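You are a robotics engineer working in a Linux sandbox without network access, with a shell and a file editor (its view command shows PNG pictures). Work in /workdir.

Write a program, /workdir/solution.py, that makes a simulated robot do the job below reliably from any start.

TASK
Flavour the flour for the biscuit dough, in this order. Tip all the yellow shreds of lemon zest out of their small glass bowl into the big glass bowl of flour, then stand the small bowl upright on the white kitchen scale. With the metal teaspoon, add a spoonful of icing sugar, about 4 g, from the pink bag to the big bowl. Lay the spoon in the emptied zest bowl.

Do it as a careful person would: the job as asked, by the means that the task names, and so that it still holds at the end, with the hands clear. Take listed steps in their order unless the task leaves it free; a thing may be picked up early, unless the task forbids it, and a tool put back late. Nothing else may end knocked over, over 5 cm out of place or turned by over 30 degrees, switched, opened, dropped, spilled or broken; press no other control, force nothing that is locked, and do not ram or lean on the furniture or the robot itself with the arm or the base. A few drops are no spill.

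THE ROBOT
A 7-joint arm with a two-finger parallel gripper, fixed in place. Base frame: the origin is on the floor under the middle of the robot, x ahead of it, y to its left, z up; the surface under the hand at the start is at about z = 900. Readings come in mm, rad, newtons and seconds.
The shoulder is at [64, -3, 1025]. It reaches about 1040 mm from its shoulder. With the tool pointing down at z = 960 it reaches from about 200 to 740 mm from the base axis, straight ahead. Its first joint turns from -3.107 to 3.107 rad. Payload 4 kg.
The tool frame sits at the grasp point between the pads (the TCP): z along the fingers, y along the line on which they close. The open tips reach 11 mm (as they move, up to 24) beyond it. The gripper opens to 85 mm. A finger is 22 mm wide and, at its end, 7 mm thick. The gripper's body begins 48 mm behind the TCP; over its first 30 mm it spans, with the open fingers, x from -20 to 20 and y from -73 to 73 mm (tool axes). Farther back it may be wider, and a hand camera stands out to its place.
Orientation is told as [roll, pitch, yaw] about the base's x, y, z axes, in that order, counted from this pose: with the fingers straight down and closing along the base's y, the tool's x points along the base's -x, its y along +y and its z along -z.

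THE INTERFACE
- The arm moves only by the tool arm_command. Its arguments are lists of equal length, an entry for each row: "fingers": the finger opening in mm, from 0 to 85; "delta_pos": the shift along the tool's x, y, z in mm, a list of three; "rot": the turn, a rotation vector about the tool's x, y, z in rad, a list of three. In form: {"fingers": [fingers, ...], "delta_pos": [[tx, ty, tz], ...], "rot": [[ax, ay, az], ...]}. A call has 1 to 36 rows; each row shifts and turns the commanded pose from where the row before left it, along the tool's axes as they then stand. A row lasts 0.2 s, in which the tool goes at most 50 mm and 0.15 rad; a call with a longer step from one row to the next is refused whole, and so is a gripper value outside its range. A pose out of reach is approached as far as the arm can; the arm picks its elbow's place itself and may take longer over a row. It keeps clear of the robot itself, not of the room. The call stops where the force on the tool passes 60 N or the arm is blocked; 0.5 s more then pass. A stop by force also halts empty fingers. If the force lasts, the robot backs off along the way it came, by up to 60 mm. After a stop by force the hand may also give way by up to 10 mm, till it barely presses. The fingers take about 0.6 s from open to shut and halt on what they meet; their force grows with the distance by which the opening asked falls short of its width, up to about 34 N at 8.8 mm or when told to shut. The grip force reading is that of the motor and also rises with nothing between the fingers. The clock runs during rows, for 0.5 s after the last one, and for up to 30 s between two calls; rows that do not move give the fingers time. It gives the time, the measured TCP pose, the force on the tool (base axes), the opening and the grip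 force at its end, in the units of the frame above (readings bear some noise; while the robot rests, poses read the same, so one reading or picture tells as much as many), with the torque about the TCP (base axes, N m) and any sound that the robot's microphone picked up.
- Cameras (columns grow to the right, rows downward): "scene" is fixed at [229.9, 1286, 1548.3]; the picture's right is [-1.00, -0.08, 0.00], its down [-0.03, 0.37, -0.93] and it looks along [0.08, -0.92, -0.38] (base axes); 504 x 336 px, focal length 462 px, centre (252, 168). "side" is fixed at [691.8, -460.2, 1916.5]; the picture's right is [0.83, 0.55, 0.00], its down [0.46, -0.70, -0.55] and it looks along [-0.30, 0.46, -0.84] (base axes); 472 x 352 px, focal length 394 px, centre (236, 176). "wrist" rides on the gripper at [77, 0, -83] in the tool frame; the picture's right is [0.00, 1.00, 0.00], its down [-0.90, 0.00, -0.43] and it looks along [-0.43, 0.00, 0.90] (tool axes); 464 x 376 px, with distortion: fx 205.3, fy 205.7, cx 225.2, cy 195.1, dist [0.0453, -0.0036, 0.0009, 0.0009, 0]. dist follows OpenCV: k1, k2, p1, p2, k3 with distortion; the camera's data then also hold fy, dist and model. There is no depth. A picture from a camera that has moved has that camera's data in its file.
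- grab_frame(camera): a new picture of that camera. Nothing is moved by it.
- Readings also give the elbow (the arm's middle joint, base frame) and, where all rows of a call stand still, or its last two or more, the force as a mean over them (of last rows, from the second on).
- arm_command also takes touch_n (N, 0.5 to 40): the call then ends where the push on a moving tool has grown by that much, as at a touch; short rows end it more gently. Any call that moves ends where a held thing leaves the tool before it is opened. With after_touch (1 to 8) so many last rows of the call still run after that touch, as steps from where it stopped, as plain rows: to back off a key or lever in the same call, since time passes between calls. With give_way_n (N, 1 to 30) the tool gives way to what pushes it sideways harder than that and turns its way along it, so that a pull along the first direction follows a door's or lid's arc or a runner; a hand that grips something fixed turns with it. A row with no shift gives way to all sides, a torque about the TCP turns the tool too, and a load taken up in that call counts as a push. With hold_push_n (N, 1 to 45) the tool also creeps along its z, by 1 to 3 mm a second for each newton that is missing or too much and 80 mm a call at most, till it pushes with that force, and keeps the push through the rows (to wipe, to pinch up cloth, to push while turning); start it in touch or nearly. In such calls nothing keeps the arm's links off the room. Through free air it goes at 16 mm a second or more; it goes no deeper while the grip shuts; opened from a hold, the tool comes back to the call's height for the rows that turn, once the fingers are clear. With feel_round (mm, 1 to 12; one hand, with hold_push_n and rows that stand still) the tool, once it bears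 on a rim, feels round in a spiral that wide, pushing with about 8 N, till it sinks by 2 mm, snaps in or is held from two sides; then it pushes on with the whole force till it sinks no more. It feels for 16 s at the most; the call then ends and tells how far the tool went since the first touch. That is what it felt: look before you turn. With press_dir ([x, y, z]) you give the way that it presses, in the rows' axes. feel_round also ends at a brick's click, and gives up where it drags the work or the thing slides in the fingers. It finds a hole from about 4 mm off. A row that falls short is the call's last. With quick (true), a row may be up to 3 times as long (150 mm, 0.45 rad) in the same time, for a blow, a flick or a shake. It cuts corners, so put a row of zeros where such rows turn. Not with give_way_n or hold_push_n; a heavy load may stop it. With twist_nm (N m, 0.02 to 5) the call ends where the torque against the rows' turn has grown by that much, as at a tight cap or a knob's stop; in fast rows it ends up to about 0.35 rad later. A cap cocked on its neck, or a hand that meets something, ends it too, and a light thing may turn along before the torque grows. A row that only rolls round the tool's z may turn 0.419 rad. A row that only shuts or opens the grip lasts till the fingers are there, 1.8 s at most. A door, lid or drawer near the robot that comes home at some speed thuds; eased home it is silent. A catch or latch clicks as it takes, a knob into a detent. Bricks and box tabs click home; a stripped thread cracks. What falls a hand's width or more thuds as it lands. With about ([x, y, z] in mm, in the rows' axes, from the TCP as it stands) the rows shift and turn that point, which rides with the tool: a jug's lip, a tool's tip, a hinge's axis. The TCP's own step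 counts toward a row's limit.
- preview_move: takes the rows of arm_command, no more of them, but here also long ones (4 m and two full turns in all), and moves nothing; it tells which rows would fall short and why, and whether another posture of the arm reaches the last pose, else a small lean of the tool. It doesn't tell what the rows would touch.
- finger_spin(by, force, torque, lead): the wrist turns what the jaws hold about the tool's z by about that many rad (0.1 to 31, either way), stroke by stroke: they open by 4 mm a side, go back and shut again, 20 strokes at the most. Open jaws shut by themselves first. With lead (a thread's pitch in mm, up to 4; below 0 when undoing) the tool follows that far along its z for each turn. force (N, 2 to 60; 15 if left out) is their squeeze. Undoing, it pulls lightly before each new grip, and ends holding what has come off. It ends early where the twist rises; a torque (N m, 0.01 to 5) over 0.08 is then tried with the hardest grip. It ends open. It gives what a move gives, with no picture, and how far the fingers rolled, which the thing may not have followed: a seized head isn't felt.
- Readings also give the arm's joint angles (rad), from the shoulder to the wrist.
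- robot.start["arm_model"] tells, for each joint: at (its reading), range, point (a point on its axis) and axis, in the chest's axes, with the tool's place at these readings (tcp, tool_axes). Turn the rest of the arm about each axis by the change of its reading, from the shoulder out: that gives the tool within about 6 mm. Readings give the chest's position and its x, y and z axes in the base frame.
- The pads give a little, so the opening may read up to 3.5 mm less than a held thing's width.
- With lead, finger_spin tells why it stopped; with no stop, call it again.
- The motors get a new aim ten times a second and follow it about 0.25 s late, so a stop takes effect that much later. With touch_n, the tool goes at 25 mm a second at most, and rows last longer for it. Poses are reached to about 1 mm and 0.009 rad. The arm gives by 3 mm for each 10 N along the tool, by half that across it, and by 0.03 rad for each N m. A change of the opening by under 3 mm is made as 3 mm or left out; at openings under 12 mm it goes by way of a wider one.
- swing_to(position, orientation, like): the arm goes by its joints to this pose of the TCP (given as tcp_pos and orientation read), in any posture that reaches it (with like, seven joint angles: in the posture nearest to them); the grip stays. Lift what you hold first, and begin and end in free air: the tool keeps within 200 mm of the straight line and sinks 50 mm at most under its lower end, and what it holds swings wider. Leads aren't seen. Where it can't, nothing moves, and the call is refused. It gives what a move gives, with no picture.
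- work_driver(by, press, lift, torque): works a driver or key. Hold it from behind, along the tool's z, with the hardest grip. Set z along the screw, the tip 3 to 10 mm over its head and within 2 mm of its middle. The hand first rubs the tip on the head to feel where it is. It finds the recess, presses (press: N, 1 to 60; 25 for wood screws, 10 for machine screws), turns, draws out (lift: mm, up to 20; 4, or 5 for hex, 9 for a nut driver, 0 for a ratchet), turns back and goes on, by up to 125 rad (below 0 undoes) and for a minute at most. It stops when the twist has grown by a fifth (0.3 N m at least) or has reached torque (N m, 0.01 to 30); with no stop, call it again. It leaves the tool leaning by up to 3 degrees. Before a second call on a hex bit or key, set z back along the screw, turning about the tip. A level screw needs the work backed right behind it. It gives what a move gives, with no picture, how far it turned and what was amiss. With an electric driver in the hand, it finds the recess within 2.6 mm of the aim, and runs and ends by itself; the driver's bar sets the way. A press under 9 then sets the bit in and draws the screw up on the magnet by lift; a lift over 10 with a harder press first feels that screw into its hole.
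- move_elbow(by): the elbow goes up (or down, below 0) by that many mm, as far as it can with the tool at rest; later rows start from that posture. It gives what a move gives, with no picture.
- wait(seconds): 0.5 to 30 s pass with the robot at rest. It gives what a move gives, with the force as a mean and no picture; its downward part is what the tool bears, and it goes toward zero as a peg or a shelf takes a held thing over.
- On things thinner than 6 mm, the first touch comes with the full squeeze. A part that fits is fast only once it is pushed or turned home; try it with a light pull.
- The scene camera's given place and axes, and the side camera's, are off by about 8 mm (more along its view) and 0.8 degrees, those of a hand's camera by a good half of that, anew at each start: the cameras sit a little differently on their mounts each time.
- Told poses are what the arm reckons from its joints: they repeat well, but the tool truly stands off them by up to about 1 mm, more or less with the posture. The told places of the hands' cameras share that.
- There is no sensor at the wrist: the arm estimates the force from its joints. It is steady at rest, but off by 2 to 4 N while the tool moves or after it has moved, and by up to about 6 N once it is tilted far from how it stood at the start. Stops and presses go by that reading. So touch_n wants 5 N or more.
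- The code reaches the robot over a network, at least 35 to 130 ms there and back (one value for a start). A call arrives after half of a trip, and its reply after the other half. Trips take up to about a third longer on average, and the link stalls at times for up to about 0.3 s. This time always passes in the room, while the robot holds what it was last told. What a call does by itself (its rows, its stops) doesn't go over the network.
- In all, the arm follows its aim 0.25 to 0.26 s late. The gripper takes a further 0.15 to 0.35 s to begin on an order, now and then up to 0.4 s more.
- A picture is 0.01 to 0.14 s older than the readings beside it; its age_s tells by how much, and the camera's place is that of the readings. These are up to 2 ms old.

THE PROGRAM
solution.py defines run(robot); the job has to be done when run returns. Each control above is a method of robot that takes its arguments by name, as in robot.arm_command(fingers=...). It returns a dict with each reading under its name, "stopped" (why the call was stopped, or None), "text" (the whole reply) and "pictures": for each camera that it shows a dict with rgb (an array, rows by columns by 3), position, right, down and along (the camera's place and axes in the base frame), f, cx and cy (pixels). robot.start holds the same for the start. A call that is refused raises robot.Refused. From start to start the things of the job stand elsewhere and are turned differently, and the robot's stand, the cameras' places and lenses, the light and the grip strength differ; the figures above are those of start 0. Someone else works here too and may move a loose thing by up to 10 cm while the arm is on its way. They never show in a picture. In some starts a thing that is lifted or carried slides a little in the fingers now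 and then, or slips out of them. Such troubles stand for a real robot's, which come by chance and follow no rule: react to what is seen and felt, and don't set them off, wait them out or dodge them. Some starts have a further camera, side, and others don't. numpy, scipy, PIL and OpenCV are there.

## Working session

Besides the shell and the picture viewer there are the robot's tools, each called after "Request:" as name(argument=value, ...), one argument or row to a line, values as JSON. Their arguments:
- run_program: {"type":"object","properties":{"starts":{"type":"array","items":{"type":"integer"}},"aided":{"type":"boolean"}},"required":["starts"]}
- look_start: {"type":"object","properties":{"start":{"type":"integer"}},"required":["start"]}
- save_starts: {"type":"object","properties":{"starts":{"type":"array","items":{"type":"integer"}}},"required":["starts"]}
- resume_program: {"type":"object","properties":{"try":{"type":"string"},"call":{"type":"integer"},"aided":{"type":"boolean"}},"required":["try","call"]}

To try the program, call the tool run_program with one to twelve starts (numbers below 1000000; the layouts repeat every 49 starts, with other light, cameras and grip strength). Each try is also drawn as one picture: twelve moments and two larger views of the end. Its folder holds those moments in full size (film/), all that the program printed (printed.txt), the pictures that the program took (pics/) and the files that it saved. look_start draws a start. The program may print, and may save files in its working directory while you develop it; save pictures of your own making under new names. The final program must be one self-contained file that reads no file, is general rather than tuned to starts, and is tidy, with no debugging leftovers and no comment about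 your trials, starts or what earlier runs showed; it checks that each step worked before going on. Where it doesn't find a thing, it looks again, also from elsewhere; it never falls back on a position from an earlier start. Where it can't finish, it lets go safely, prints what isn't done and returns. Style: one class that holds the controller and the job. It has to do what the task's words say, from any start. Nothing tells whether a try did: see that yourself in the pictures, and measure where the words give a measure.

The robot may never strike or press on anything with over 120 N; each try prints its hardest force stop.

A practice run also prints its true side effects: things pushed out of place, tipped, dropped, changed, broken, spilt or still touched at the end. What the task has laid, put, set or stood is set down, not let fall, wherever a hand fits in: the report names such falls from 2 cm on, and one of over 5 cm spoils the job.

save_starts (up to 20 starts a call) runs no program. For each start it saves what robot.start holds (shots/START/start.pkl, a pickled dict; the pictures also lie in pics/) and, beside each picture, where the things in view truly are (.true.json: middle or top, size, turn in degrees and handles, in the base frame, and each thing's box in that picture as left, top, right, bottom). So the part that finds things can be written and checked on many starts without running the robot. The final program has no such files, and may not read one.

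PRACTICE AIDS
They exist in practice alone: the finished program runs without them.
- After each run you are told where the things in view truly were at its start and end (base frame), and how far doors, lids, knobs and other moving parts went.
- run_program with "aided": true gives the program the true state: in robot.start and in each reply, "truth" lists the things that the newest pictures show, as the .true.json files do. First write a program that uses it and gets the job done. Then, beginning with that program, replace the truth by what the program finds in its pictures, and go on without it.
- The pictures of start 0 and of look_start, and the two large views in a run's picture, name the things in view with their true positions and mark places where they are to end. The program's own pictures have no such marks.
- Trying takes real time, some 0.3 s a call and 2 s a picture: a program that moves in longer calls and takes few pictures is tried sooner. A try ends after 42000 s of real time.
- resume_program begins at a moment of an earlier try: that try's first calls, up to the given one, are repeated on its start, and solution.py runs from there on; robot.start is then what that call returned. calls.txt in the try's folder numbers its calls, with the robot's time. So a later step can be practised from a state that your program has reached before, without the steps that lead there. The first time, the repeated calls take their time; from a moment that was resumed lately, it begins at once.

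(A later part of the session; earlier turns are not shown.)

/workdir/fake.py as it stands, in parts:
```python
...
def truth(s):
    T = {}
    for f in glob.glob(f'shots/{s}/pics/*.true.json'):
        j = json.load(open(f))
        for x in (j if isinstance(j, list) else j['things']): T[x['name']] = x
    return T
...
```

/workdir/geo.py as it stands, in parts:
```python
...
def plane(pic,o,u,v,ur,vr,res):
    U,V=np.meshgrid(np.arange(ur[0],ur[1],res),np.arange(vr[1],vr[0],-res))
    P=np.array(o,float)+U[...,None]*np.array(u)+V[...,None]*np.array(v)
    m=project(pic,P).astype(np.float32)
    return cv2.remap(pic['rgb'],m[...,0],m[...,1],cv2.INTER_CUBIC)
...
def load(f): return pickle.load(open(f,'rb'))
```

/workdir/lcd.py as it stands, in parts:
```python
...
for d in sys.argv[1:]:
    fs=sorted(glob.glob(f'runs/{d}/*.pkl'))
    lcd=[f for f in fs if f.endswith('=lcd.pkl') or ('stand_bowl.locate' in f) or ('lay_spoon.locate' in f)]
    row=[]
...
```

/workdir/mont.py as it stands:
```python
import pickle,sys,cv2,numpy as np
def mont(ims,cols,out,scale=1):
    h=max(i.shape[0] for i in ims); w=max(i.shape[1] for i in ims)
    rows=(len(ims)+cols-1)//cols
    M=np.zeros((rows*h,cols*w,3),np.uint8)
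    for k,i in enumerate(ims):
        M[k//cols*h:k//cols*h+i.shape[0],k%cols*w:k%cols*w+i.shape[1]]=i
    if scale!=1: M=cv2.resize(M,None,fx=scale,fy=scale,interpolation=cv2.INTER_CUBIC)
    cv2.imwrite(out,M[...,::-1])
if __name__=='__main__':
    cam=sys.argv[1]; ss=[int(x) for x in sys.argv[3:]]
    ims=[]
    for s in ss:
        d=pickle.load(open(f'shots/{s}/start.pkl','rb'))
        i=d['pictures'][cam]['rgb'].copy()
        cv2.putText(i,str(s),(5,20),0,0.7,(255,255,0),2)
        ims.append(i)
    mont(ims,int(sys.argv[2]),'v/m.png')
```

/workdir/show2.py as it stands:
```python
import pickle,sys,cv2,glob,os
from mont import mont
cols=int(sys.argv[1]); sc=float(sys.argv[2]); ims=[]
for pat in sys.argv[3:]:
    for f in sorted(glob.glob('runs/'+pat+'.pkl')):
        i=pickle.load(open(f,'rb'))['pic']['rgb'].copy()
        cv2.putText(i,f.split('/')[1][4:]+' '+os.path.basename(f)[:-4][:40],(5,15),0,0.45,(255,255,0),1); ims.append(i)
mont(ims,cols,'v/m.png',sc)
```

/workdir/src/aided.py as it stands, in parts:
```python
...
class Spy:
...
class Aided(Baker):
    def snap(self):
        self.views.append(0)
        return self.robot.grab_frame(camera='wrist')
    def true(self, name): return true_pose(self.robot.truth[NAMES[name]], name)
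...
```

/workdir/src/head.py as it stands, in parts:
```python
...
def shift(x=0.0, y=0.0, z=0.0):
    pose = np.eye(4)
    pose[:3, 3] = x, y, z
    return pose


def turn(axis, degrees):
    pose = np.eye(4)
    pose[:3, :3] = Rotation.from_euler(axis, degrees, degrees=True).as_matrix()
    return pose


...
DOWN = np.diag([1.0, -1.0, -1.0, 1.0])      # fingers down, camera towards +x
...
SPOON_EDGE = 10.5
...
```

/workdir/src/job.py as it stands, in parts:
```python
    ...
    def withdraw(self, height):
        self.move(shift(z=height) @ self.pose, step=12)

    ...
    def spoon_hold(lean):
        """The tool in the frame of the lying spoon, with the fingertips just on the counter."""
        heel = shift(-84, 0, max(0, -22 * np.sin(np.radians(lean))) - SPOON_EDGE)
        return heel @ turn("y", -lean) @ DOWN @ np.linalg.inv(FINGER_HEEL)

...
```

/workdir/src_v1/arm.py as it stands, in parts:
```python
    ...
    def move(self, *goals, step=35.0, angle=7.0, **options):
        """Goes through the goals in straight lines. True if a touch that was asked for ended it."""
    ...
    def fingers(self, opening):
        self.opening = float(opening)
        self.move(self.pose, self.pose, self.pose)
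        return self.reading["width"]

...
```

```bash
cd /workdir && sed -n '/^63 /,/^85 /p' runs/021_start38/log.txt | sed -E 's/like \[[^]]*\]//; s/the commanded.*now the//' | cut -c1-190; python show2.py 4 0.9 '021_start38/0[5-8]*' '021_start37/03*' '021_start39/03[69]*'
```

```text
63 arm_c t115 [429. 494. 924.] F [1.0, 2.0, 0.2] w 7.9 q [ 0.88  0.84 -0.1   0.98  0.08  1.33  2.45]    take_spoon/fingers/move
64 arm_c t117 [429. 494. 959.] F [0.5, 0.6, -1.2] w 0.0 q [ 0.88  0.82 -0.11  0.9   0.08  1.42  2.45]  stopped in row 5: the held thing left the tool; the commande  take_spoon/move
65 arm_c t118 [ 428.  494. 1015.] F [0.3, -0.2, -0.5] w 0.0 q [ 0.89  0.8  -0.12  0.75  0.09  1.59  2.45]    free_hand/withdraw/move
66 arm_c t120 [ 428.  494. 1120.] F [-1.2, -0.1, -0.8] w 0.0 q [ 0.88  0.66 -0.14  0.7   0.1   1.61  2.45]    free_hand/rise/move
67 arm_c t122 [ 428.  494. 1120.] F [-1.2, -0.3, -0.1] w 85.3 q [ 0.88  0.66 -0.14  0.7   0.1   1.61  2.45]    locate/fingers/move
68 swing t125 [ 430.   72. 1142.] F [1.3, 0.3, -0.6] w 85.3 q [-0.06  0.22 -0.12  1.32 -0.18  1.7   2.32]    locate/look_from/begin/swing
69 swing t129 [ 265. -206. 1142.] F [-0.7, 0.9, -1.1] w 85.3 q [-1.13  0.08  0.06  1.57 -0.37  1.75  2.17]    locate/look_from/begin/swing
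71 swing t132 [ 442.   69. 1142.] F [-0.4, 1.2, -0.1] w 85.3 q [-0.2   0.27 -0.11  1.33 -0.36  1.72  1.92]    take_spoon/locate/look_from/begin/swing
72 swing t135 [ 455.  472. 1120.] F [0.7, -0.4, -1.1] w 85.3 q [ 0.62  0.76 -0.09  0.59 -0.39  1.75  1.68]    take_spoon/locate/look_from/begin/swing
73 arm_c t136 [ 454.  472. 1063.] F [0.2, 0.1, -0.1] w 85.3 q [ 0.63  0.85 -0.09  0.6  -0.37  1.75  1.68]    take_spoon/locate/look_from/begin/move
75 arm_c t137 [ 454.  472. 1120.] F [0.7, 0.1, -0.7] w 85.3 q [ 0.62  0.76 -0.11  0.59 -0.38  1.74  1.68]    take_spoon/locate/look_from/begin/rise/move
76 swing t139 [ 388.  454. 1120.] F [1.5, 0.5, -1.6] w 85.3 q [ 0.7   0.58 -0.01  0.92 -0.44  1.63  1.78]    take_spoon/locate/look_from/begin/swing
77 arm_c t140 [ 388.  455. 1062.] F [1.1, 1.5, -0.3] w 85.3 q [ 0.7   0.67 -0.02  0.95 -0.43  1.62  1.78]    take_spoon/locate/look_from/begin/move
79 arm_c t142 [ 388.  455. 1062.] F [1.0, 1.5, -0.8] w 24.5 q [ 0.7   0.67 -0.02  0.95 -0.43  1.62  1.78]    take_spoon/fingers/move
80 arm_c t143 [ 388.  455. 1119.] F [2.0, 0.9, -1.4] w 24.5 q [ 0.68  0.58 -0.04  0.92 -0.43  1.63  1.77]    take_spoon/begin/rise/move
81 swing t146 [ 432.  494. 1120.] F [0.7, -0.7, -1.3] w 24.5 q [ 0.88  0.61 -0.12  0.8   0.08  1.51  2.44]    take_spoon/begin/swing
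82 arm_c t147 [432. 494. 969.] F [1.5, 1.3, -0.3] w 24.5 q [ 0.87  0.82 -0.14  0.87  0.1   1.46  2.42]    take_spoon/begin/move
84 arm_c t149 [432. 494. 938.] F [1.9, 1.0, -1.1] w 24.5 q [ 0.87  0.83 -0.14  0.94  0.11  1.37  2.42]    take_spoon/move
85 arm_c t152 [432. 494. 924.] F [0.7, 0.4, -0.6] w 24.5 q [ 0.86  0.84 -0.14  0.97  0.11  1.34  2.41]  stopped in row 13: the force on the tool changed by as much   take_spoon/move
```

View /workdir/v/m.png

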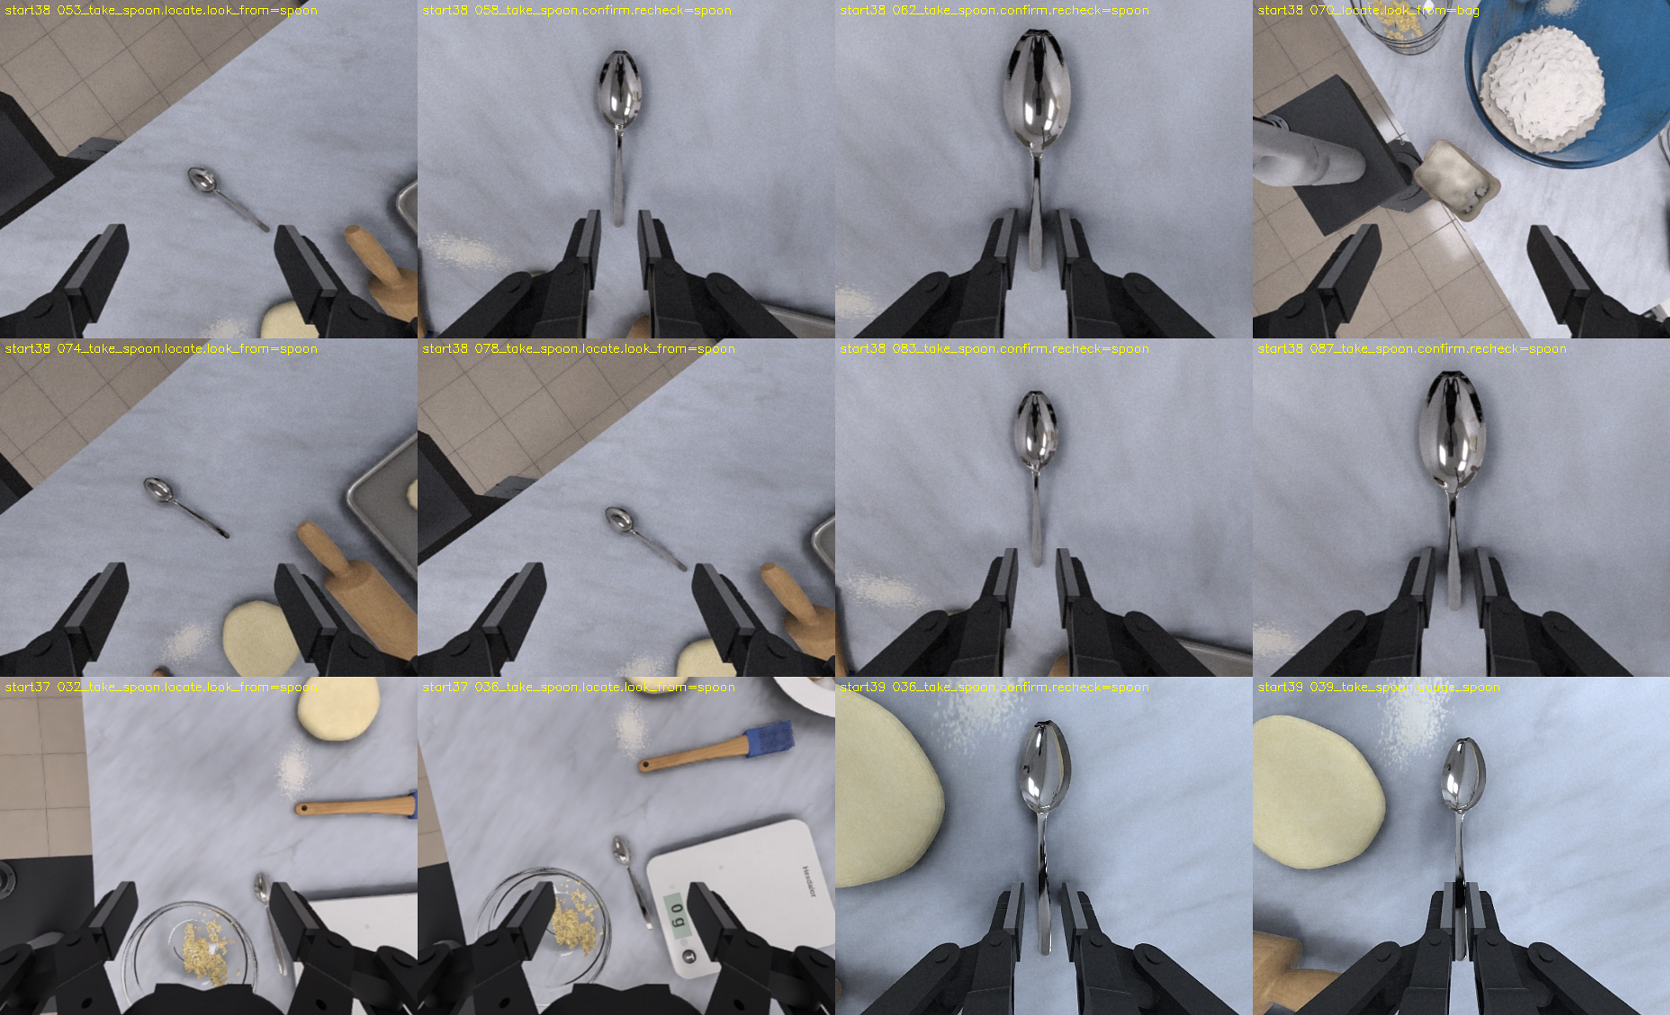

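```bash
cd /workdir && grep -n "take_spoon" runs/021_start34/log.txt | sed -E 's/q \[[^]]*\]//; s/F \[[^]]*\]//' | cut -c1-120 | sed -n 10,24p; grep -n "take_spoon" runs/021_start37/log.txt | sed -E 's/q \[[^]]*\]//; s/F \[[^]]*\]//' | cut -c1-120 | sed -n 12,26p; python show2.py 4 0.9 '021_start37/04*' '021_start37/05*' '021_start34/0[23]*'
```

```text
14:20 arm_c t37 [357. 381. 926.]  w 23.6     take_spoon/move
20:28 swing t50 [ 426.   14. 1142.]  w 84.8     take_spoon/locate/look_from/begin/swing
21:29 swing t53 [ 399.  357. 1120.]  w 84.8     take_spoon/locate/look_from/begin/swing
22:30 arm_c t54 [ 399.  356. 1061.]  w 85.2     take_spoon/locate/look_from/begin/move
23:32 arm_c t56 [ 399.  356. 1062.]  w 24.4     take_spoon/fingers/move
24:33 arm_c t57 [ 399.  356. 1120.]  w 24.4     take_spoon/begin/rise/move
25:34 swing t60 [ 374.  308. 1120.]  w 24.4     take_spoon/begin/swing
26:35 arm_c t62 [374. 308. 971.]  w 24.4     take_spoon/begin/move
27:37 arm_c t63 [374. 308. 940.]  w 24.4     take_spoon/move
28:38 arm_c t66 [374. 308. 926.]  w 24.4   stopped in row 13: the force on the tool changed by as much   take_spoon/move
29:39 arm_c t67 [374. 308. 926.]  w 24.4     take_spoon/move
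30:41 arm_c t69 [374. 308. 926.]  w 8.0     take_spoon/fingers/move
31:42 arm_c t70 [374. 308. 962.]  w 8.0     take_spoon/move
85:112 swing t225 [ 510.  256. 1120.]  w 85.2     take_spoon/locate/look_from/begin/swing
86:113 arm_c t226 [ 510.  255. 1062.]  w 85.2     take_spoon/locate/look_from/begin/move
16:23 arm_c t54 [349. 336. 962.]  w 8.5     take_spoon/move
21:30 swing t70 [ 411.  178. 1120.]  w 85.3  like [ 0.19  0.01  0.08  1.74 -0.49  1.24  1.57]   take_spoon/locate/look_f
22:31 arm_c t71 [ 410.  179. 1062.]  w 85.3     take_spoon/locate/look_from/begin/move
23:33 arm_c t72 [ 410.  178. 1120.]  w 85.3     take_spoon/locate/look_from/begin/rise/move
24:34 swing t74 [ 487.  121. 1119.]  w 85.3     take_spoon/locate/look_from/begin/swing
25:35 arm_c t75 [ 487.  121. 1062.]  w 85.3     take_spoon/locate/look_from/begin/move
26:37 arm_c t77 [ 487.  121. 1062.]  w 23.5     take_spoon/fingers/move
27:38 arm_c t78 [ 487.  120. 1120.]  w 23.5     take_spoon/begin/rise/move
28:39 swing t80 [ 506.   75. 1120.]  w 23.5     take_spoon/begin/swing
29:40 arm_c t81 [505.  75. 971.]  w 23.5     take_spoon/begin/move
30:42 arm_c t83 [505.  75. 941.]  w 23.5     take_spoon/move
31:43 arm_c t84 [505.  74. 940.]  w 23.5   stopped in row 3: the force on the tool changed by as much a  take_spoon/move
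36:49 swing t97 [ 487.  121. 1120.]  w 85.3     take_spoon/locate/look_from/begin/swing
37:50 arm_c t98 [ 486.  120. 1062.]  w 85.3     take_spoon/locate/look_from/begin/move
38:52 arm_c t100 [ 487.  120. 1062.]  w 24.1     take_spoon/fingers/move
```

View /workdir/v/m.png

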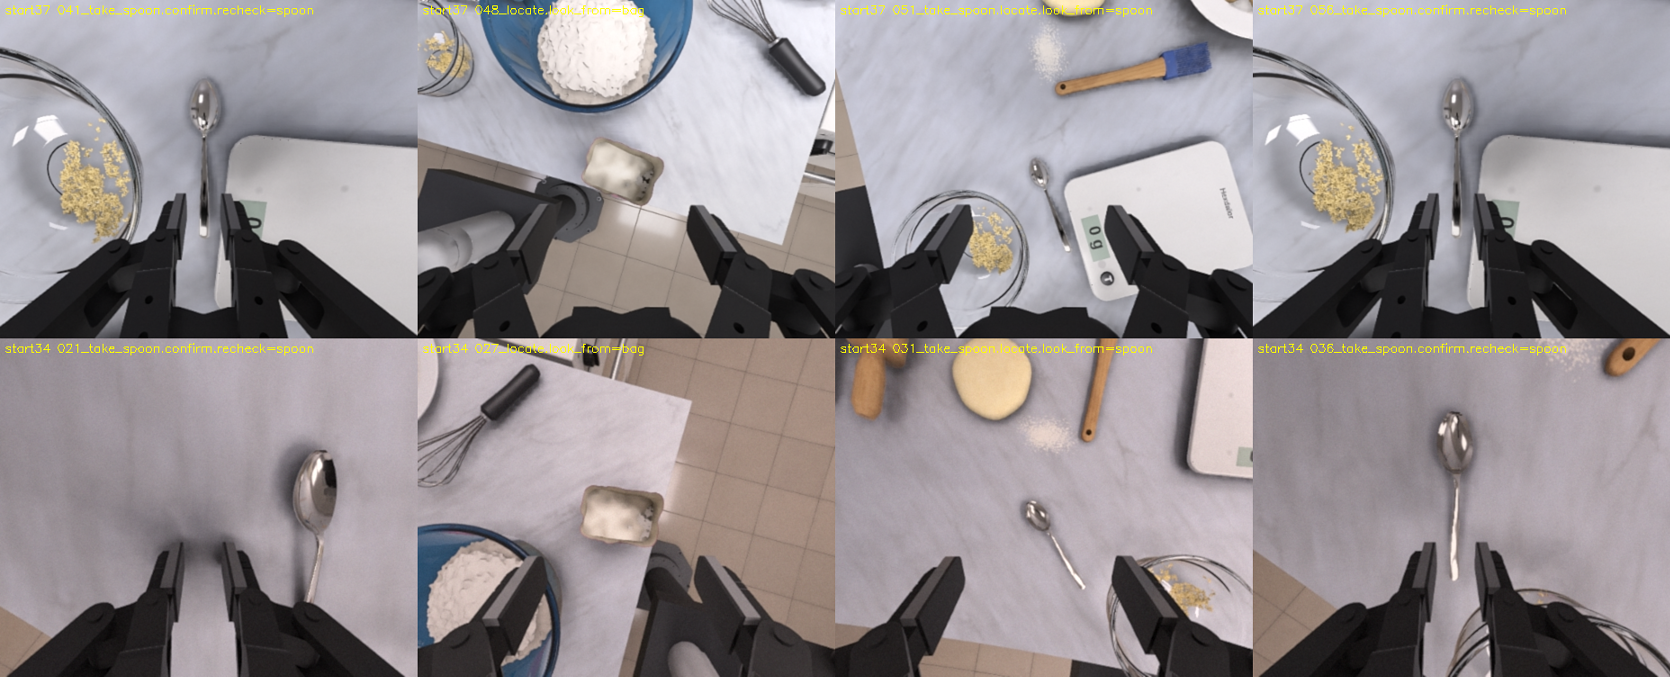

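```bash
cd /workdir && cat > src/exp_base.py <<'EOF'
class Exp(Aided):
    def __init__(self, robot, start):
        st = pickle.load(open(f'/workdir/shots/{start}/start.pkl', 'rb')) if False else MODEL[start]
        robot.start = dict(robot.start, arm_model=st['arm_model']); robot.start['chest position'] = st['chest position']
        robot.last = robot.start
        super().__init__(robot)
        self.opening = float(round(robot.start['width']))
    def tell(self, what=''):
        self.snap(); t = self.robot.truth['teaspoon']
        print(what, t['centre'], 'yaw', t['yaw'], 'tilt', t['tilt'], t['foot_top_z'], 'w', self.reading['width'], 'tcp', np.round(self.reading['tcp_pos'], 1), self.reading['contact_force'])
EOF
cat > mkexp.py <<'EOF'
import sys,pickle,numpy as np
M={}
for s in map(int,sys.argv[2:]):
    st=pickle.load(open(f'shots/{s}/start.pkl','rb')); M[s]={'arm_model':{k:np.array(v).tolist() for k,v in st['arm_model'].items()},'chest position':list(map(float,st['chest position']))}
src=''.join(open('src/'+f).read() for f in ('head.py','arm.py','job.py','aided.py'))
open('solution.py','w').write(src+f'\nMODEL={M!r}\n'+open('src/exp_base.py').read()+open(sys.argv[1]).read())
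EOF
cat > e1.py <<'EOF'
def run(robot):
    b = Exp(Spy(robot), 34)
    b.tell('before')
    b.spoon = b.true('spoon')
    b.fingers(0)
    for u in (-102,):
        press = b.spoon @ shift(u, 0, -SPOON_EDGE) @ turn('y', -8) @ DOWN @ shift(z=-24)
        b.move(shift(z=16) @ press, step=15)
        b.tell('over')
        print(b.move(shift(z=-3) @ press, step=1.5, touch_n=6))
        b.tell('pressed')
        b.withdraw(20)
        b.tell('after')
    b.spoon = b.true('spoon')
    b.fingers(24)
    grasp = b.spoon @ b.spoon_hold(15)
    b.move(shift(z=14) @ grasp, step=15)
    b.move(shift(z=-5) @ grasp, step=1.5, touch_n=5)
    b.move(shift(z=0.5) @ b.pose)
    b.fingers(0)
    b.move(shift(z=20) @ b.pose, step=8)
    b.tell('lifted')
EOF
python mkexp.py e1.py 34
```

```text
(no output)
```

Request:
resume_program(
  try="021_start34",
  call=35,
  aided=true,
)

```text
start 34: the program ran to its end; ended at 78 s after 15 calls; force stops 0; side effects: teaspoon is still touched; picture: runs/022_start34/film.png
truly, at the start (base frame, mm): zest bowl middle [345.0, 195.0, 933.0], turned -107.0 degrees; glass mixing bowl middle [480.0, -130.0, 959.0], turned -90.0 degrees; kitchen scale pan top [653.0, 106.0, 918.0], turned -87.0 degrees; teaspoon middle [380.0, 411.0, 907.0], turned 40.0 degrees; bag of icing sugar middle [321.0, -317.0, 969.0], turned 7.0 degrees; kitchen scale tare button middle [552.0, 45.0, 919.0], slid to -0.0 (shut 0.0, open 2.0); kitchen scale middle [635.0, 105.0, 909.0], turned -87.0 degrees
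truly, at the end (base frame, mm): zest bowl middle [339.0, 164.0, 933.0], turned -105.0 degrees; glass mixing bowl middle [480.0, -130.0, 959.0], turned -90.0 degrees; kitchen scale pan top [653.0, 106.0, 918.0], turned -87.0 degrees; teaspoon middle [396.0, 331.0, 927.0], turned 42.0 degrees; bag of icing sugar middle [321.0, -317.0, 969.0], turned 7.0 degrees; biscuit dough middle [600.0, 450.0, 912.0]; pastry brush middle [650.0, 310.0, 906.0], turned -2.0 degrees; kitchen scale tare button middle [552.0, 45.0, 919.0], slid to -0.0 (shut 0.0, open 2.0); kitchen scale middle [635.0, 105.0, 909.0], turned -87.0 degrees
truly, parts that move: kitchen scale tare button slides from 0 (shut) to 2 (open) mm: -0 at the start, -0 to -0 on the way, -0 at the end; top baking unit drawer slides from 0 (shut) to 475 (open) mm: 0 at the start, 0 to 0 on the way, 0 at the end; right baking cupboard door turns from 0 (shut) to 108 (open) degrees: 0 at the start, 0 to 0 on the way, 0 at the end
before [398.0, 330.0, 907.0] yaw 43.0 tilt 18 [896.0, 919.0] w 24.4 tcp [374.1 308.3 970.9] [2.7, -0.8, -1.2]
over [398.0, 330.0, 907.0] yaw 43.0 tilt 18 [896.0, 919.0] w 0.0 tcp [356.3 291.2 942.3] [2.7, 1.9, 2.7]
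True
pressed [396.0, 331.0, 907.0] yaw 43.0 tilt 0 [900.0, 914.0] w 0.0 tcp [355.2 288.8 928. ] [0.8, -2.7, 0.9]
after [396.0, 331.0, 907.0] yaw 43.0 tilt 0 [900.0, 914.0] w 0.0 tcp [354.4 288.4 947.5] [1.7, -2.0, -1.9]
lifted [396.0, 331.0, 927.0] yaw 42.0 tilt 1 [920.0, 935.0] w 8.0 tcp [371.  308.5 946.2] [1.6, -1.5, -2.9]
```

```bash
cd /workdir && cat > sug.py <<'EOF'
import pickle,glob,sys,cv2,numpy as np,re
from mont import mont
from geo import *
ims=[]
for d in sys.argv[1:]:
    fs=sorted(glob.glob(f'runs/{d}/*.pkl'))
    sc=[f for f in fs if f.endswith('scoop.pkl')]
    lcd=[f for f in fs if f.endswith('=lcd.pkl')]
    row=[]
    for f,g in zip(sc[1::2],lcd):
        i=cv2.resize(load(f)['pic']['rgb'][25:175,160:290],None,fx=2,fy=2,interpolation=cv2.INTER_CUBIC)
        cv2.putText(i,d[4:]+' '+f.split('/')[2][:3],(5,15),0,0.45,(255,255,0),1)
        D=load(g); t=[x for x in D['truth'] if x['name']=='kitchen scale pan'][0]['top']
        l=plane(D['pic'],np.array(t)+[-101,0,0],[0,-1,0],[1,0,0],(-39,39),(-14,14),0.3)
        row.append(np.vstack([i,l[:,:260]]))
    row+= [np.zeros_like(row[0])]*(5-len(row)); ims+=row
mont(ims,5,'v/m.png',1)
EOF
python sug.py 021_start35 021_start40 021_start46 021_start47
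```

```text
(no output)
```

View /workdir/v/m.png

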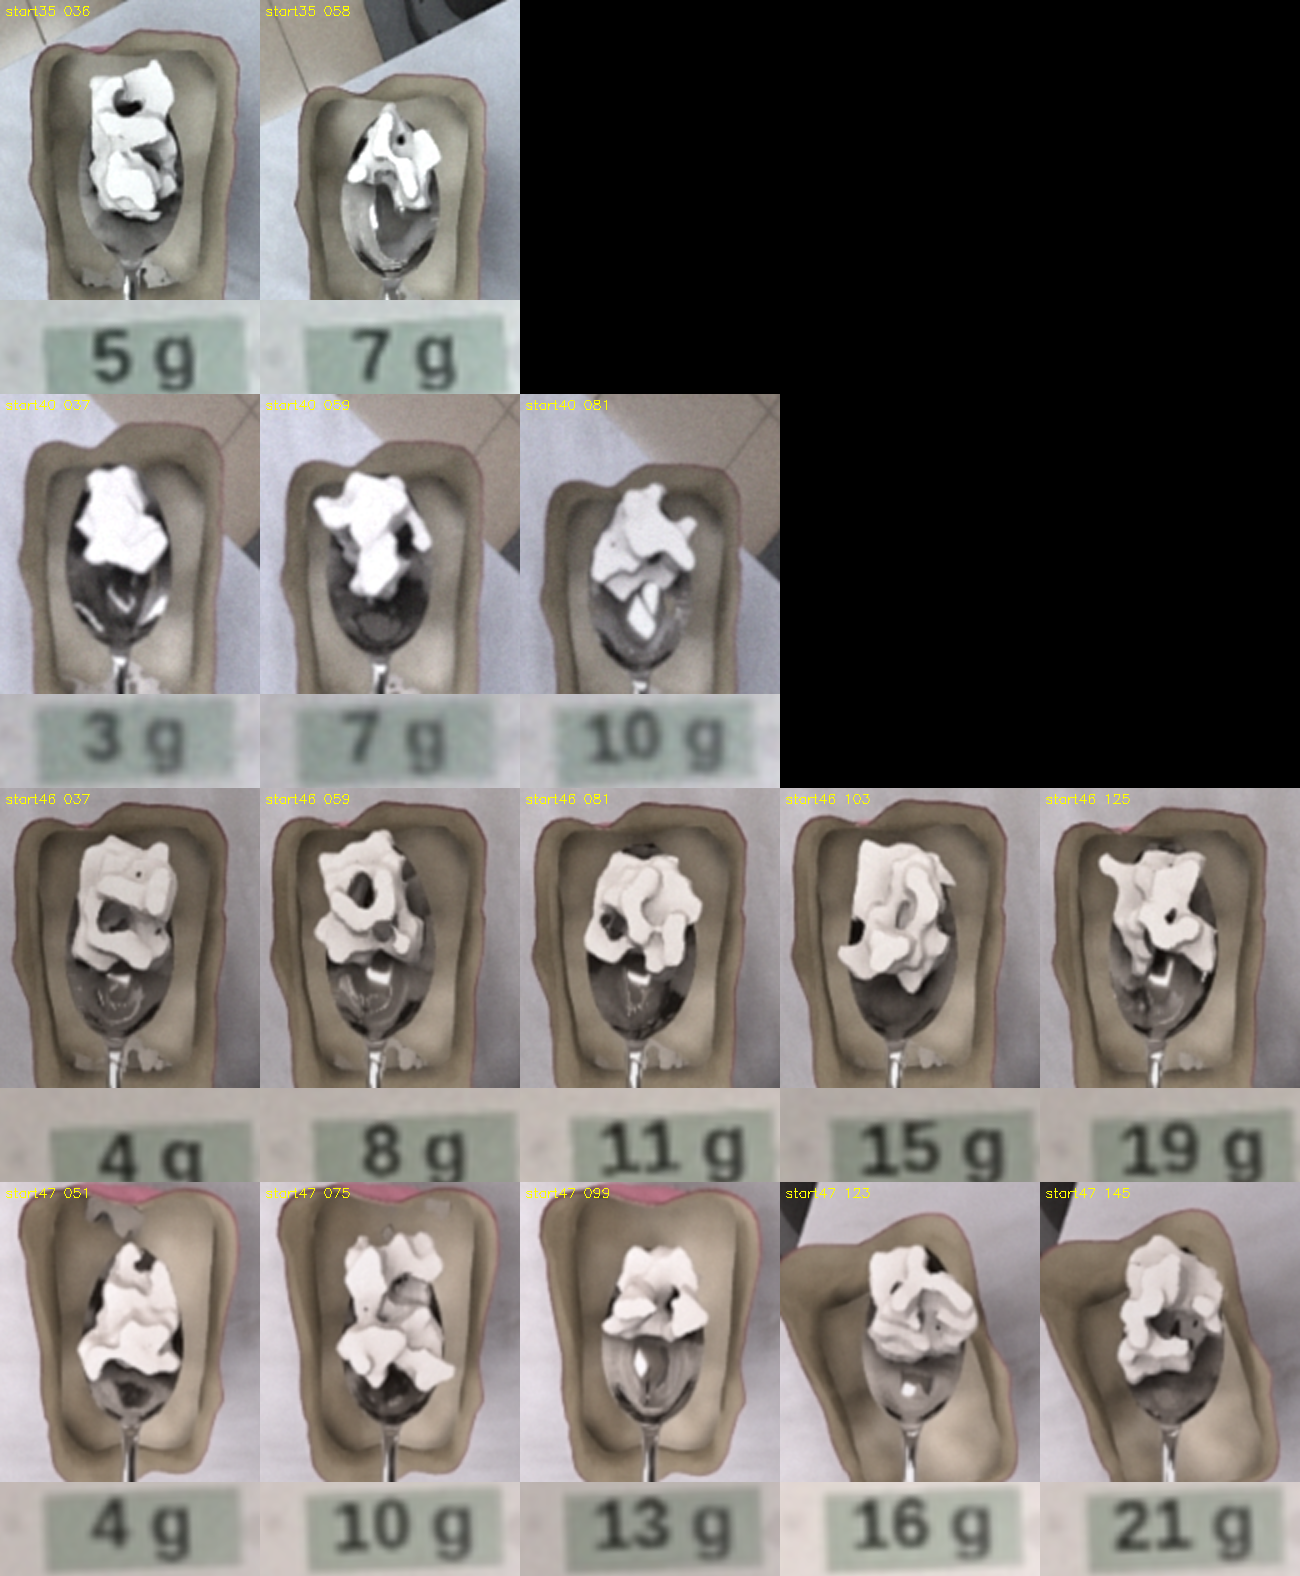

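```bash
cd /workdir && ls && cat src/head.py src/arm.py
```

```text
cal.py
dev.py
e1.py
fake.py
fix0_4.npy
fix10_3.npy
fix10_6.npy
geo.py
kin.py
lcd.py
lib.py
mkexp.py
mont.py
p1.py
p2.py
p3.py
p4.py
p5.py
p6.py
p7.py
p8.py
p9.py
pics
runs
shots
show.py
show2.py
solution.py
src
src_v1
start0
sug.py
tab.py
v
var.py
z.py
"""Tips the lemon zest into the flour, stands its bowl on the scale, adds a spoonful of icing
sugar and lays the spoon in the emptied bowl.

Lengths are in mm, angles in degrees (joints in rad), poses are 4 x 4 matrices in the base frame.
"""
from itertools import product
from types import SimpleNamespace

import cv2
import numpy as np
from scipy.optimize import least_squares, minimize
from scipy.spatial.transform import Rotation


def shift(x=0.0, y=0.0, z=0.0):
    pose = np.eye(4)
    pose[:3, 3] = x, y, z
    return pose


def turn(axis, degrees):
    pose = np.eye(4)
    pose[:3, :3] = Rotation.from_euler(axis, degrees, degrees=True).as_matrix()
    return pose


def stand(x, y, z, heading=0.0, pitch=0.0, roll=0.0):
    return shift(x, y, z) @ turn("ZYX", [heading, pitch, roll])


def heading_of(pose):
    return np.degrees(np.arctan2(pose[1, 0], pose[0, 0]))


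def apart(one, other):
    """The distance and the angle between two poses."""
    twist = Rotation.from_matrix(one[:3, :3].T @ other[:3, :3])
    return np.linalg.norm(one[:3, 3] - other[:3, 3]), np.degrees(twist.magnitude())


def between(starts, goals, step, angle):
    """Evenly spaced poses from each start to its goal, no more than step and angle apart."""
    offset = goals[:, :3, 3] - starts[:, :3, 3]
    twist = Rotation.from_matrix(starts[:, :3, :3].transpose(0, 2, 1) @ goals[:, :3, :3]).as_rotvec()
    count = int(np.ceil(max(1, np.linalg.norm(offset, axis=1).max() / step,
                            np.degrees(np.linalg.norm(twist, axis=1).max()) / angle)))
    for part in np.arange(1, count + 1) / count:
        poses = starts.copy()
        poses[:, :3, 3] += part * offset
        poses[:, :3, :3] = starts[:, :3, :3] @ Rotation.from_rotvec(part * twist).as_matrix()
        yield poses


# The hand.
READ_ZERO = np.diag([-1.0, 1.0, -1.0])      # the tool's axes where the orientation reads zero
DOWN = np.diag([1.0, -1.0, -1.0, 1.0])      # fingers down, camera towards +x
CAMERA = shift(77, 0, -83) @ turn("y", -25.5)
FINGER_HEEL = shift(-11, 0, 24)             # the fingertips' corner away from the camera
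HAND_BALLS = np.array([[0, 35, -58, 22], [0, -35, -58, 22], [0, 0, -80, 38], [0, 0, -122, 42],
                       [80, 10, -99, 25], [80, -10, -99, 25], [56, 25, -152, 28], [56, -25, -152, 28],
                       [0, 0, -190, 48], [0, 0, -250, 52], [0, 0, -310, 65]], float)
MAST = (-60.0, 172.0, 45.0, 3000.0)         # x, y, radius, top

# The things.
COUNTER = 900.0
BIG_RADIUS, BIG_HEIGHT = 130.5, 118.0
BOWL_RADIUS, BOWL_HEIGHT = 75.0, 65.0
SCALE_HEIGHT = 18.0
BAG_RADIUS, BAG_HEIGHT = 56.0, 145.0
CARRY = COUNTER + BIG_HEIGHT + 40           # the height of the zest bowl's foot on its way

# The zest bowl's frame sits in the middle of its rim, with the pouring lip towards +x.
BOWL_GRIP = shift(0, 70, -8) @ turn("x", -13) @ turn("y", -30) @ turn("z", 180) @ DOWN
# The spoon's frame sits in the middle of its hollow, level with its edge, with the tip towards +x.
SPOON_EDGE = 10.5
SPOON_LEAN = 15.0
SPOON_REST = (23.0, 24.0, 33.0)             # in the zest bowl: ahead of its middle, over its foot, pitch
SUGAR_WANTED = (3.4, 4.8)


class Baker:
    """The arm's controller, the hand camera's finders and the job."""

    def __init__(self, robot):
        self.robot = robot
        self.reading = robot.start
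        self.pose = self.measured()
        self.opening = 85.0
        self.read_model(robot.start["arm_model"], np.array(robot.start["chest position"]))
        self.views = []
        self.mounting = np.zeros(6)
        self.big = self.bowl = self.scale = self.spoon = self.bag = None
        self.spare_place = None
        self.held = None
        self.spoon_grip = self.spoon_hold(SPOON_LEAN)
        self.dip = 80.0
        self.done = set()

    # ---- Kinematics and planning ----

    def read_model(self, model, chest):
        self.rest = np.array(model["at"])
        self.low, self.high = np.array(model["range"]).T
        self.points = np.array(model["point"]) + chest
        self.axes = np.array(model["axis"]) / np.linalg.norm(model["axis"], axis=1)[:, None]
        self.twists = np.zeros((7, 4, 4))
        for twist, point, axis in zip(self.twists, self.points, self.axes):
            twist[:3, :3] = np.cross(np.eye(3), axis)
            twist[:3, 3] = np.cross(point, axis)
        self.tool = shift(*(np.array(model["tcp"]) + chest))
        self.tool[:3, :3] = Rotation.from_matrix(np.transpose(model["tool_axes"])).as_matrix()

    def forward(self, joints):
        """For rows of joint angles: the tool's poses and the joints' points and axes."""
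        chain = np.tile(np.eye(4), (len(joints), 1, 1))
        points, axes = [], []
        for k, twist in enumerate(self.twists):
            points.append(chain[:, :3, :3] @ self.points[k] + chain[:, :3, 3])
            axes.append(chain[:, :3, :3] @ self.axes[k])
            angle = (joints[:, k] - self.rest[k])[:, None, None]
            chain = chain @ (np.eye(4) + np.sin(angle) * twist + (1 - np.cos(angle)) * (twist @ twist))
        return chain @ self.tool, np.stack(points, 1), np.stack(axes, 1)

    def inverse(self, joints, goals, rounds, ease=0.0, size=6):
        """Least-motion steps towards the goals (their positions alone with size 3).

        With ease the spare freedom is used to back off the joints' limits.
        """
        for _ in range(rounds):
            poses, points, axes = self.forward(joints)
            twist = Rotation.from_matrix(goals[:, :3, :3] @ poses[:, :3, :3].transpose(0, 2, 1))
            error = np.c_[(goals[:, :3, 3] - poses[:, :3, 3]) / 400, twist.as_rotvec()][:, :size]
            gains = np.dstack([np.cross(axes, poses[:, None, :3, 3] - points) / 400, axes])[..., :size]
            relief = ease * (np.clip(joints, self.low + 0.4, self.high - 0.4) - joints)
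            rest = error - np.einsum("nji,nj->ni", gains, relief)
            normal = gains.transpose(0, 2, 1) @ gains + 5e-4 * np.eye(size)
            change = relief + (gains @ np.linalg.solve(normal, rest[..., None]))[..., 0]
            change /= np.maximum(1, np.abs(change).max(1, keepdims=True) / 0.3)
            joints = np.clip(joints + change, self.low, self.high)
        return joints, np.abs(error).max(1), points

    def room(self, poses, points, things):
        """The least gap between the hand or arm and the upright cylinders in things."""
        hand = np.einsum("nij,kj->nki", poses[:, :3, :3], HAND_BALLS[:, :3]) + poses[:, None, :3, 3]
        shoulder, elbow, wrist = points[:, 1], points[:, 3], points[:, 5]
        arm = np.stack([(shoulder + elbow) / 2, elbow, (elbow + wrist) / 2], 1)
        balls, radii = np.concatenate([hand, arm], 1), np.r_[HAND_BALLS[:, 3], 55, 65, 50]
        gap = balls[..., 2] - COUNTER - 25
        for x, y, radius, top in [MAST, *things]:
            beside = np.hypot(balls[..., 0] - x, balls[..., 1] - y) - radius
            gap = np.minimum(gap, np.hypot(np.maximum(beside, 0), np.maximum(balls[..., 2] - top, 0)))
        return (gap - radii).min(1)

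    def obstacles(self, but=None):
        sizes = {"big": (BIG_RADIUS, BIG_HEIGHT), "bag": (BAG_RADIUS, BAG_HEIGHT),
                 "bowl": (BOWL_RADIUS, BOWL_HEIGHT)}
        return [(*place[:2, 3], radius, place[2, 3] + height) for name, (radius, height) in sizes.items()
                if name not in (but, self.held) and (place := getattr(self, name)) is not None]

    def plan(self, ways, swing, but=None):
        """Picks the best of ways, each (cost, poses, choice), that the arm can follow.

        With swing the arm may begin in any posture, else it goes on from where it is.
        Gives the way's poses, its choice and the posture to begin in.
        """
        keys = np.array([([] if swing else [self.pose]) + poses for _, poses, _ in ways])
        now = np.array(self.reading["joint angles"])
        if swing:
            seeds = np.array([[0.8 * elbow, 0.6, elbow, 1.4, 0, 1.2, roll]
                              for elbow in (0, -0.6, 0.6, -1.2, 1.2) for roll in (-2, 0, 2)])
            way = np.repeat(np.arange(len(ways)), len(seeds))
            joints = np.tile(seeds, (len(ways), 1))
            joints[:, 0] += np.arctan2(keys[way, 0, 1, 3], keys[way, 0, 0, 3] - self.points[0, 0])
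            joints = self.inverse(joints, keys[way, 0], 25, ease=0.3)[0]
        else:
            way = np.arange(len(ways))
            joints = np.tile(now, (len(ways), 1))
        first = joints
        cost = np.array([cost for cost, _, _ in ways])[way] + 0.04 * np.abs(first - now).sum(1)
        strain = np.zeros(len(way))
        things = self.obstacles(but)
        path = [keys[:, 0]] if swing else []
        for k in range(1, keys.shape[1]):
            path += between(keys[:, k - 1], keys[:, k], 45, 9)
        for poses in path:
            after, miss, points = self.inverse(joints, poses[way], 4)
            slack = np.minimum(after - self.low, self.high - after)
            slack[:, 3] = np.minimum(slack[:, 3], after[:, 3] - 0.15)
            slack, gap = slack.min(1), self.room(poses[way], points, things)
            strain = np.maximum(strain, 8 * np.maximum(0.25 - slack, 0) + np.maximum(25 - gap, 0) / 10
                                + 0.25 * np.abs(after[:, 2]) + np.maximum(1300 - points[:, 3, 2], 0) / 200)
            cost += 0.04 * np.abs(after - joints).sum(1)
            good = (miss < 4e-3) & (slack > 0.06) & (gap > 2)
            if not good.any():
                raise RuntimeError("the arm has no way to do that")
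            way, joints, first, cost, strain = way[good], after[good], first[good], cost[good], strain[good]
        best = np.argmin(cost + strain)
        return ways[way[best]][1], ways[way[best]][2], first[best]

    # ---- Motion ----

    def measured(self):
        pose = shift(*self.reading["tcp_pos"])
        pose[:3, :3] = Rotation.from_euler("xyz", self.reading["orientation"]).as_matrix() @ READ_ZERO
        return pose

    def move(self, *goals, step=35.0, angle=7.0, **options):
        """Goes through the goals in straight lines. True if a touch that was asked for ended it."""
        path = [self.pose]
        for goal in goals:
            path += [poses[0] for poses in between(path[-1][None], goal[None], step, angle)]
        for k in range(0, len(path) - 1, 36):
            part = path[k:k + 37]
            rows = np.linalg.inv(part[:-1]) @ np.array(part[1:])
            self.reading = self.robot.arm_command(
                fingers=[self.opening] * len(rows), delta_pos=rows[:, :3, 3].tolist(),
                rot=Rotation.from_matrix(rows[:, :3, :3]).as_rotvec().tolist(), **options)
            actual, why = self.measured(), self.reading["stopped"] or ""
            if "as much as was asked" in why:
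                self.pose = min(part, key=lambda pose: apart(pose, actual)[0]).copy()
                self.pose[:3, 3] = actual[:3, 3]
                return True
            if why or "out of reach" in self.reading["text"]:
                self.pose = actual
                raise RuntimeError(why or "a pose was out of reach")
            self.pose = part[-1].copy()
            if apart(self.pose, actual)[0] > 2:
                self.pose[:3, 3] = actual[:3, 3]
        return False

    def fingers(self, opening):
        self.opening = float(opening)
        self.move(self.pose, self.pose, self.pose)
        return self.reading["width"]

    def stages(self, start, goal, depth=0):
        """Postures on the way to goal, between which the tool keeps high and near the straight line."""
        parts = np.linspace(0, 1, 9)[:, None]
        track = self.forward(start + parts * (goal - start))[0][:, :3, 3]
        off = track - (track[0] + parts * (track[-1] - track[0]))
        if depth > 3 or (off[:, 2].min() > -15 and np.linalg.norm(off, axis=1).max() < 120):
            return [goal]
        target = shift(*(track[4, :2] - off[4, :2] / 2), max(track[0, 2], track[-1, 2]))
        middle = self.inverse((start + goal)[None] / 2, target[None], 12, ease=0.2, size=3)[0][0]
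        return self.stages(start, middle, depth + 1) + self.stages(middle, goal, depth + 1)

    def climb(self, joints, height):
        """Postures that raise the tool straight to height, letting it lean as suits the joints."""
        x, y, z = self.forward(joints[None])[0][0, :3, 3]
        postures = [joints]
        for level in np.linspace(z, max(z, height), int(max(0, height - z) // 25) + 1)[1:]:
            postures.append(self.inverse(postures[-1][None], shift(x, y, level)[None], 4, ease=0.05, size=3)[0][0])
        return np.array(postures)

    def rise(self, height):
        self.move(*self.forward(self.climb(np.array(self.reading["joint angles"]), height))[0][1:])

    def swing(self, joints, goal):
        """Goes by the joints to a pose in free air; where that is refused, rows follow the same way."""
        try:
            self.reading = self.robot.swing_to(
                position=goal[:3, 3].tolist(), like=joints.tolist(),
                orientation=Rotation.from_matrix(goal[:3, :3] @ READ_ZERO).as_euler("xyz").tolist())
        except self.robot.Refused:
            self.move(*self.forward(np.linspace(self.reading["joint angles"], joints, 13)[1:-1])[0], goal)
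            return
        self.pose = goal if apart(goal, self.measured())[0] < 3 else self.measured()
        if self.reading["stopped"]:
            raise RuntimeError(self.reading["stopped"])

    def begin(self, ways, but=None):
        """Goes over everything to the first pose of the best way; gives that way's choice."""
        poses, choice, posture = self.plan(ways, swing=True, but=but)
        height = COUNTER + (300 if self.held else 220)
        self.rise(height)
        descent = self.climb(posture, height)[::-1]
        goals = [*self.forward(descent)[0][:-1], poses[0]]
        stages = self.stages(np.array(self.reading["joint angles"]), descent[0])
        for joints, goal in zip(stages, [*self.forward(np.array(stages))[0][:-1], goals[0]]):
            self.swing(joints, goal)
        self.move(*goals[1:])
        return choice

    def look_from(self, x, y, z, yaws=range(-90, 91, 30), leans=(0, 12)):
        """A picture from the camera at that place, looking down; yaws count from the way outward."""
        outward = np.degrees(np.arctan2(y, x))
        self.begin([(lean / 20, [stand(x, y, z, outward + yaw, lean) @ DOWN @ np.linalg.inv(CAMERA)], None)
                    for yaw, lean in product(yaws, leans)])
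        return self.snap()
```

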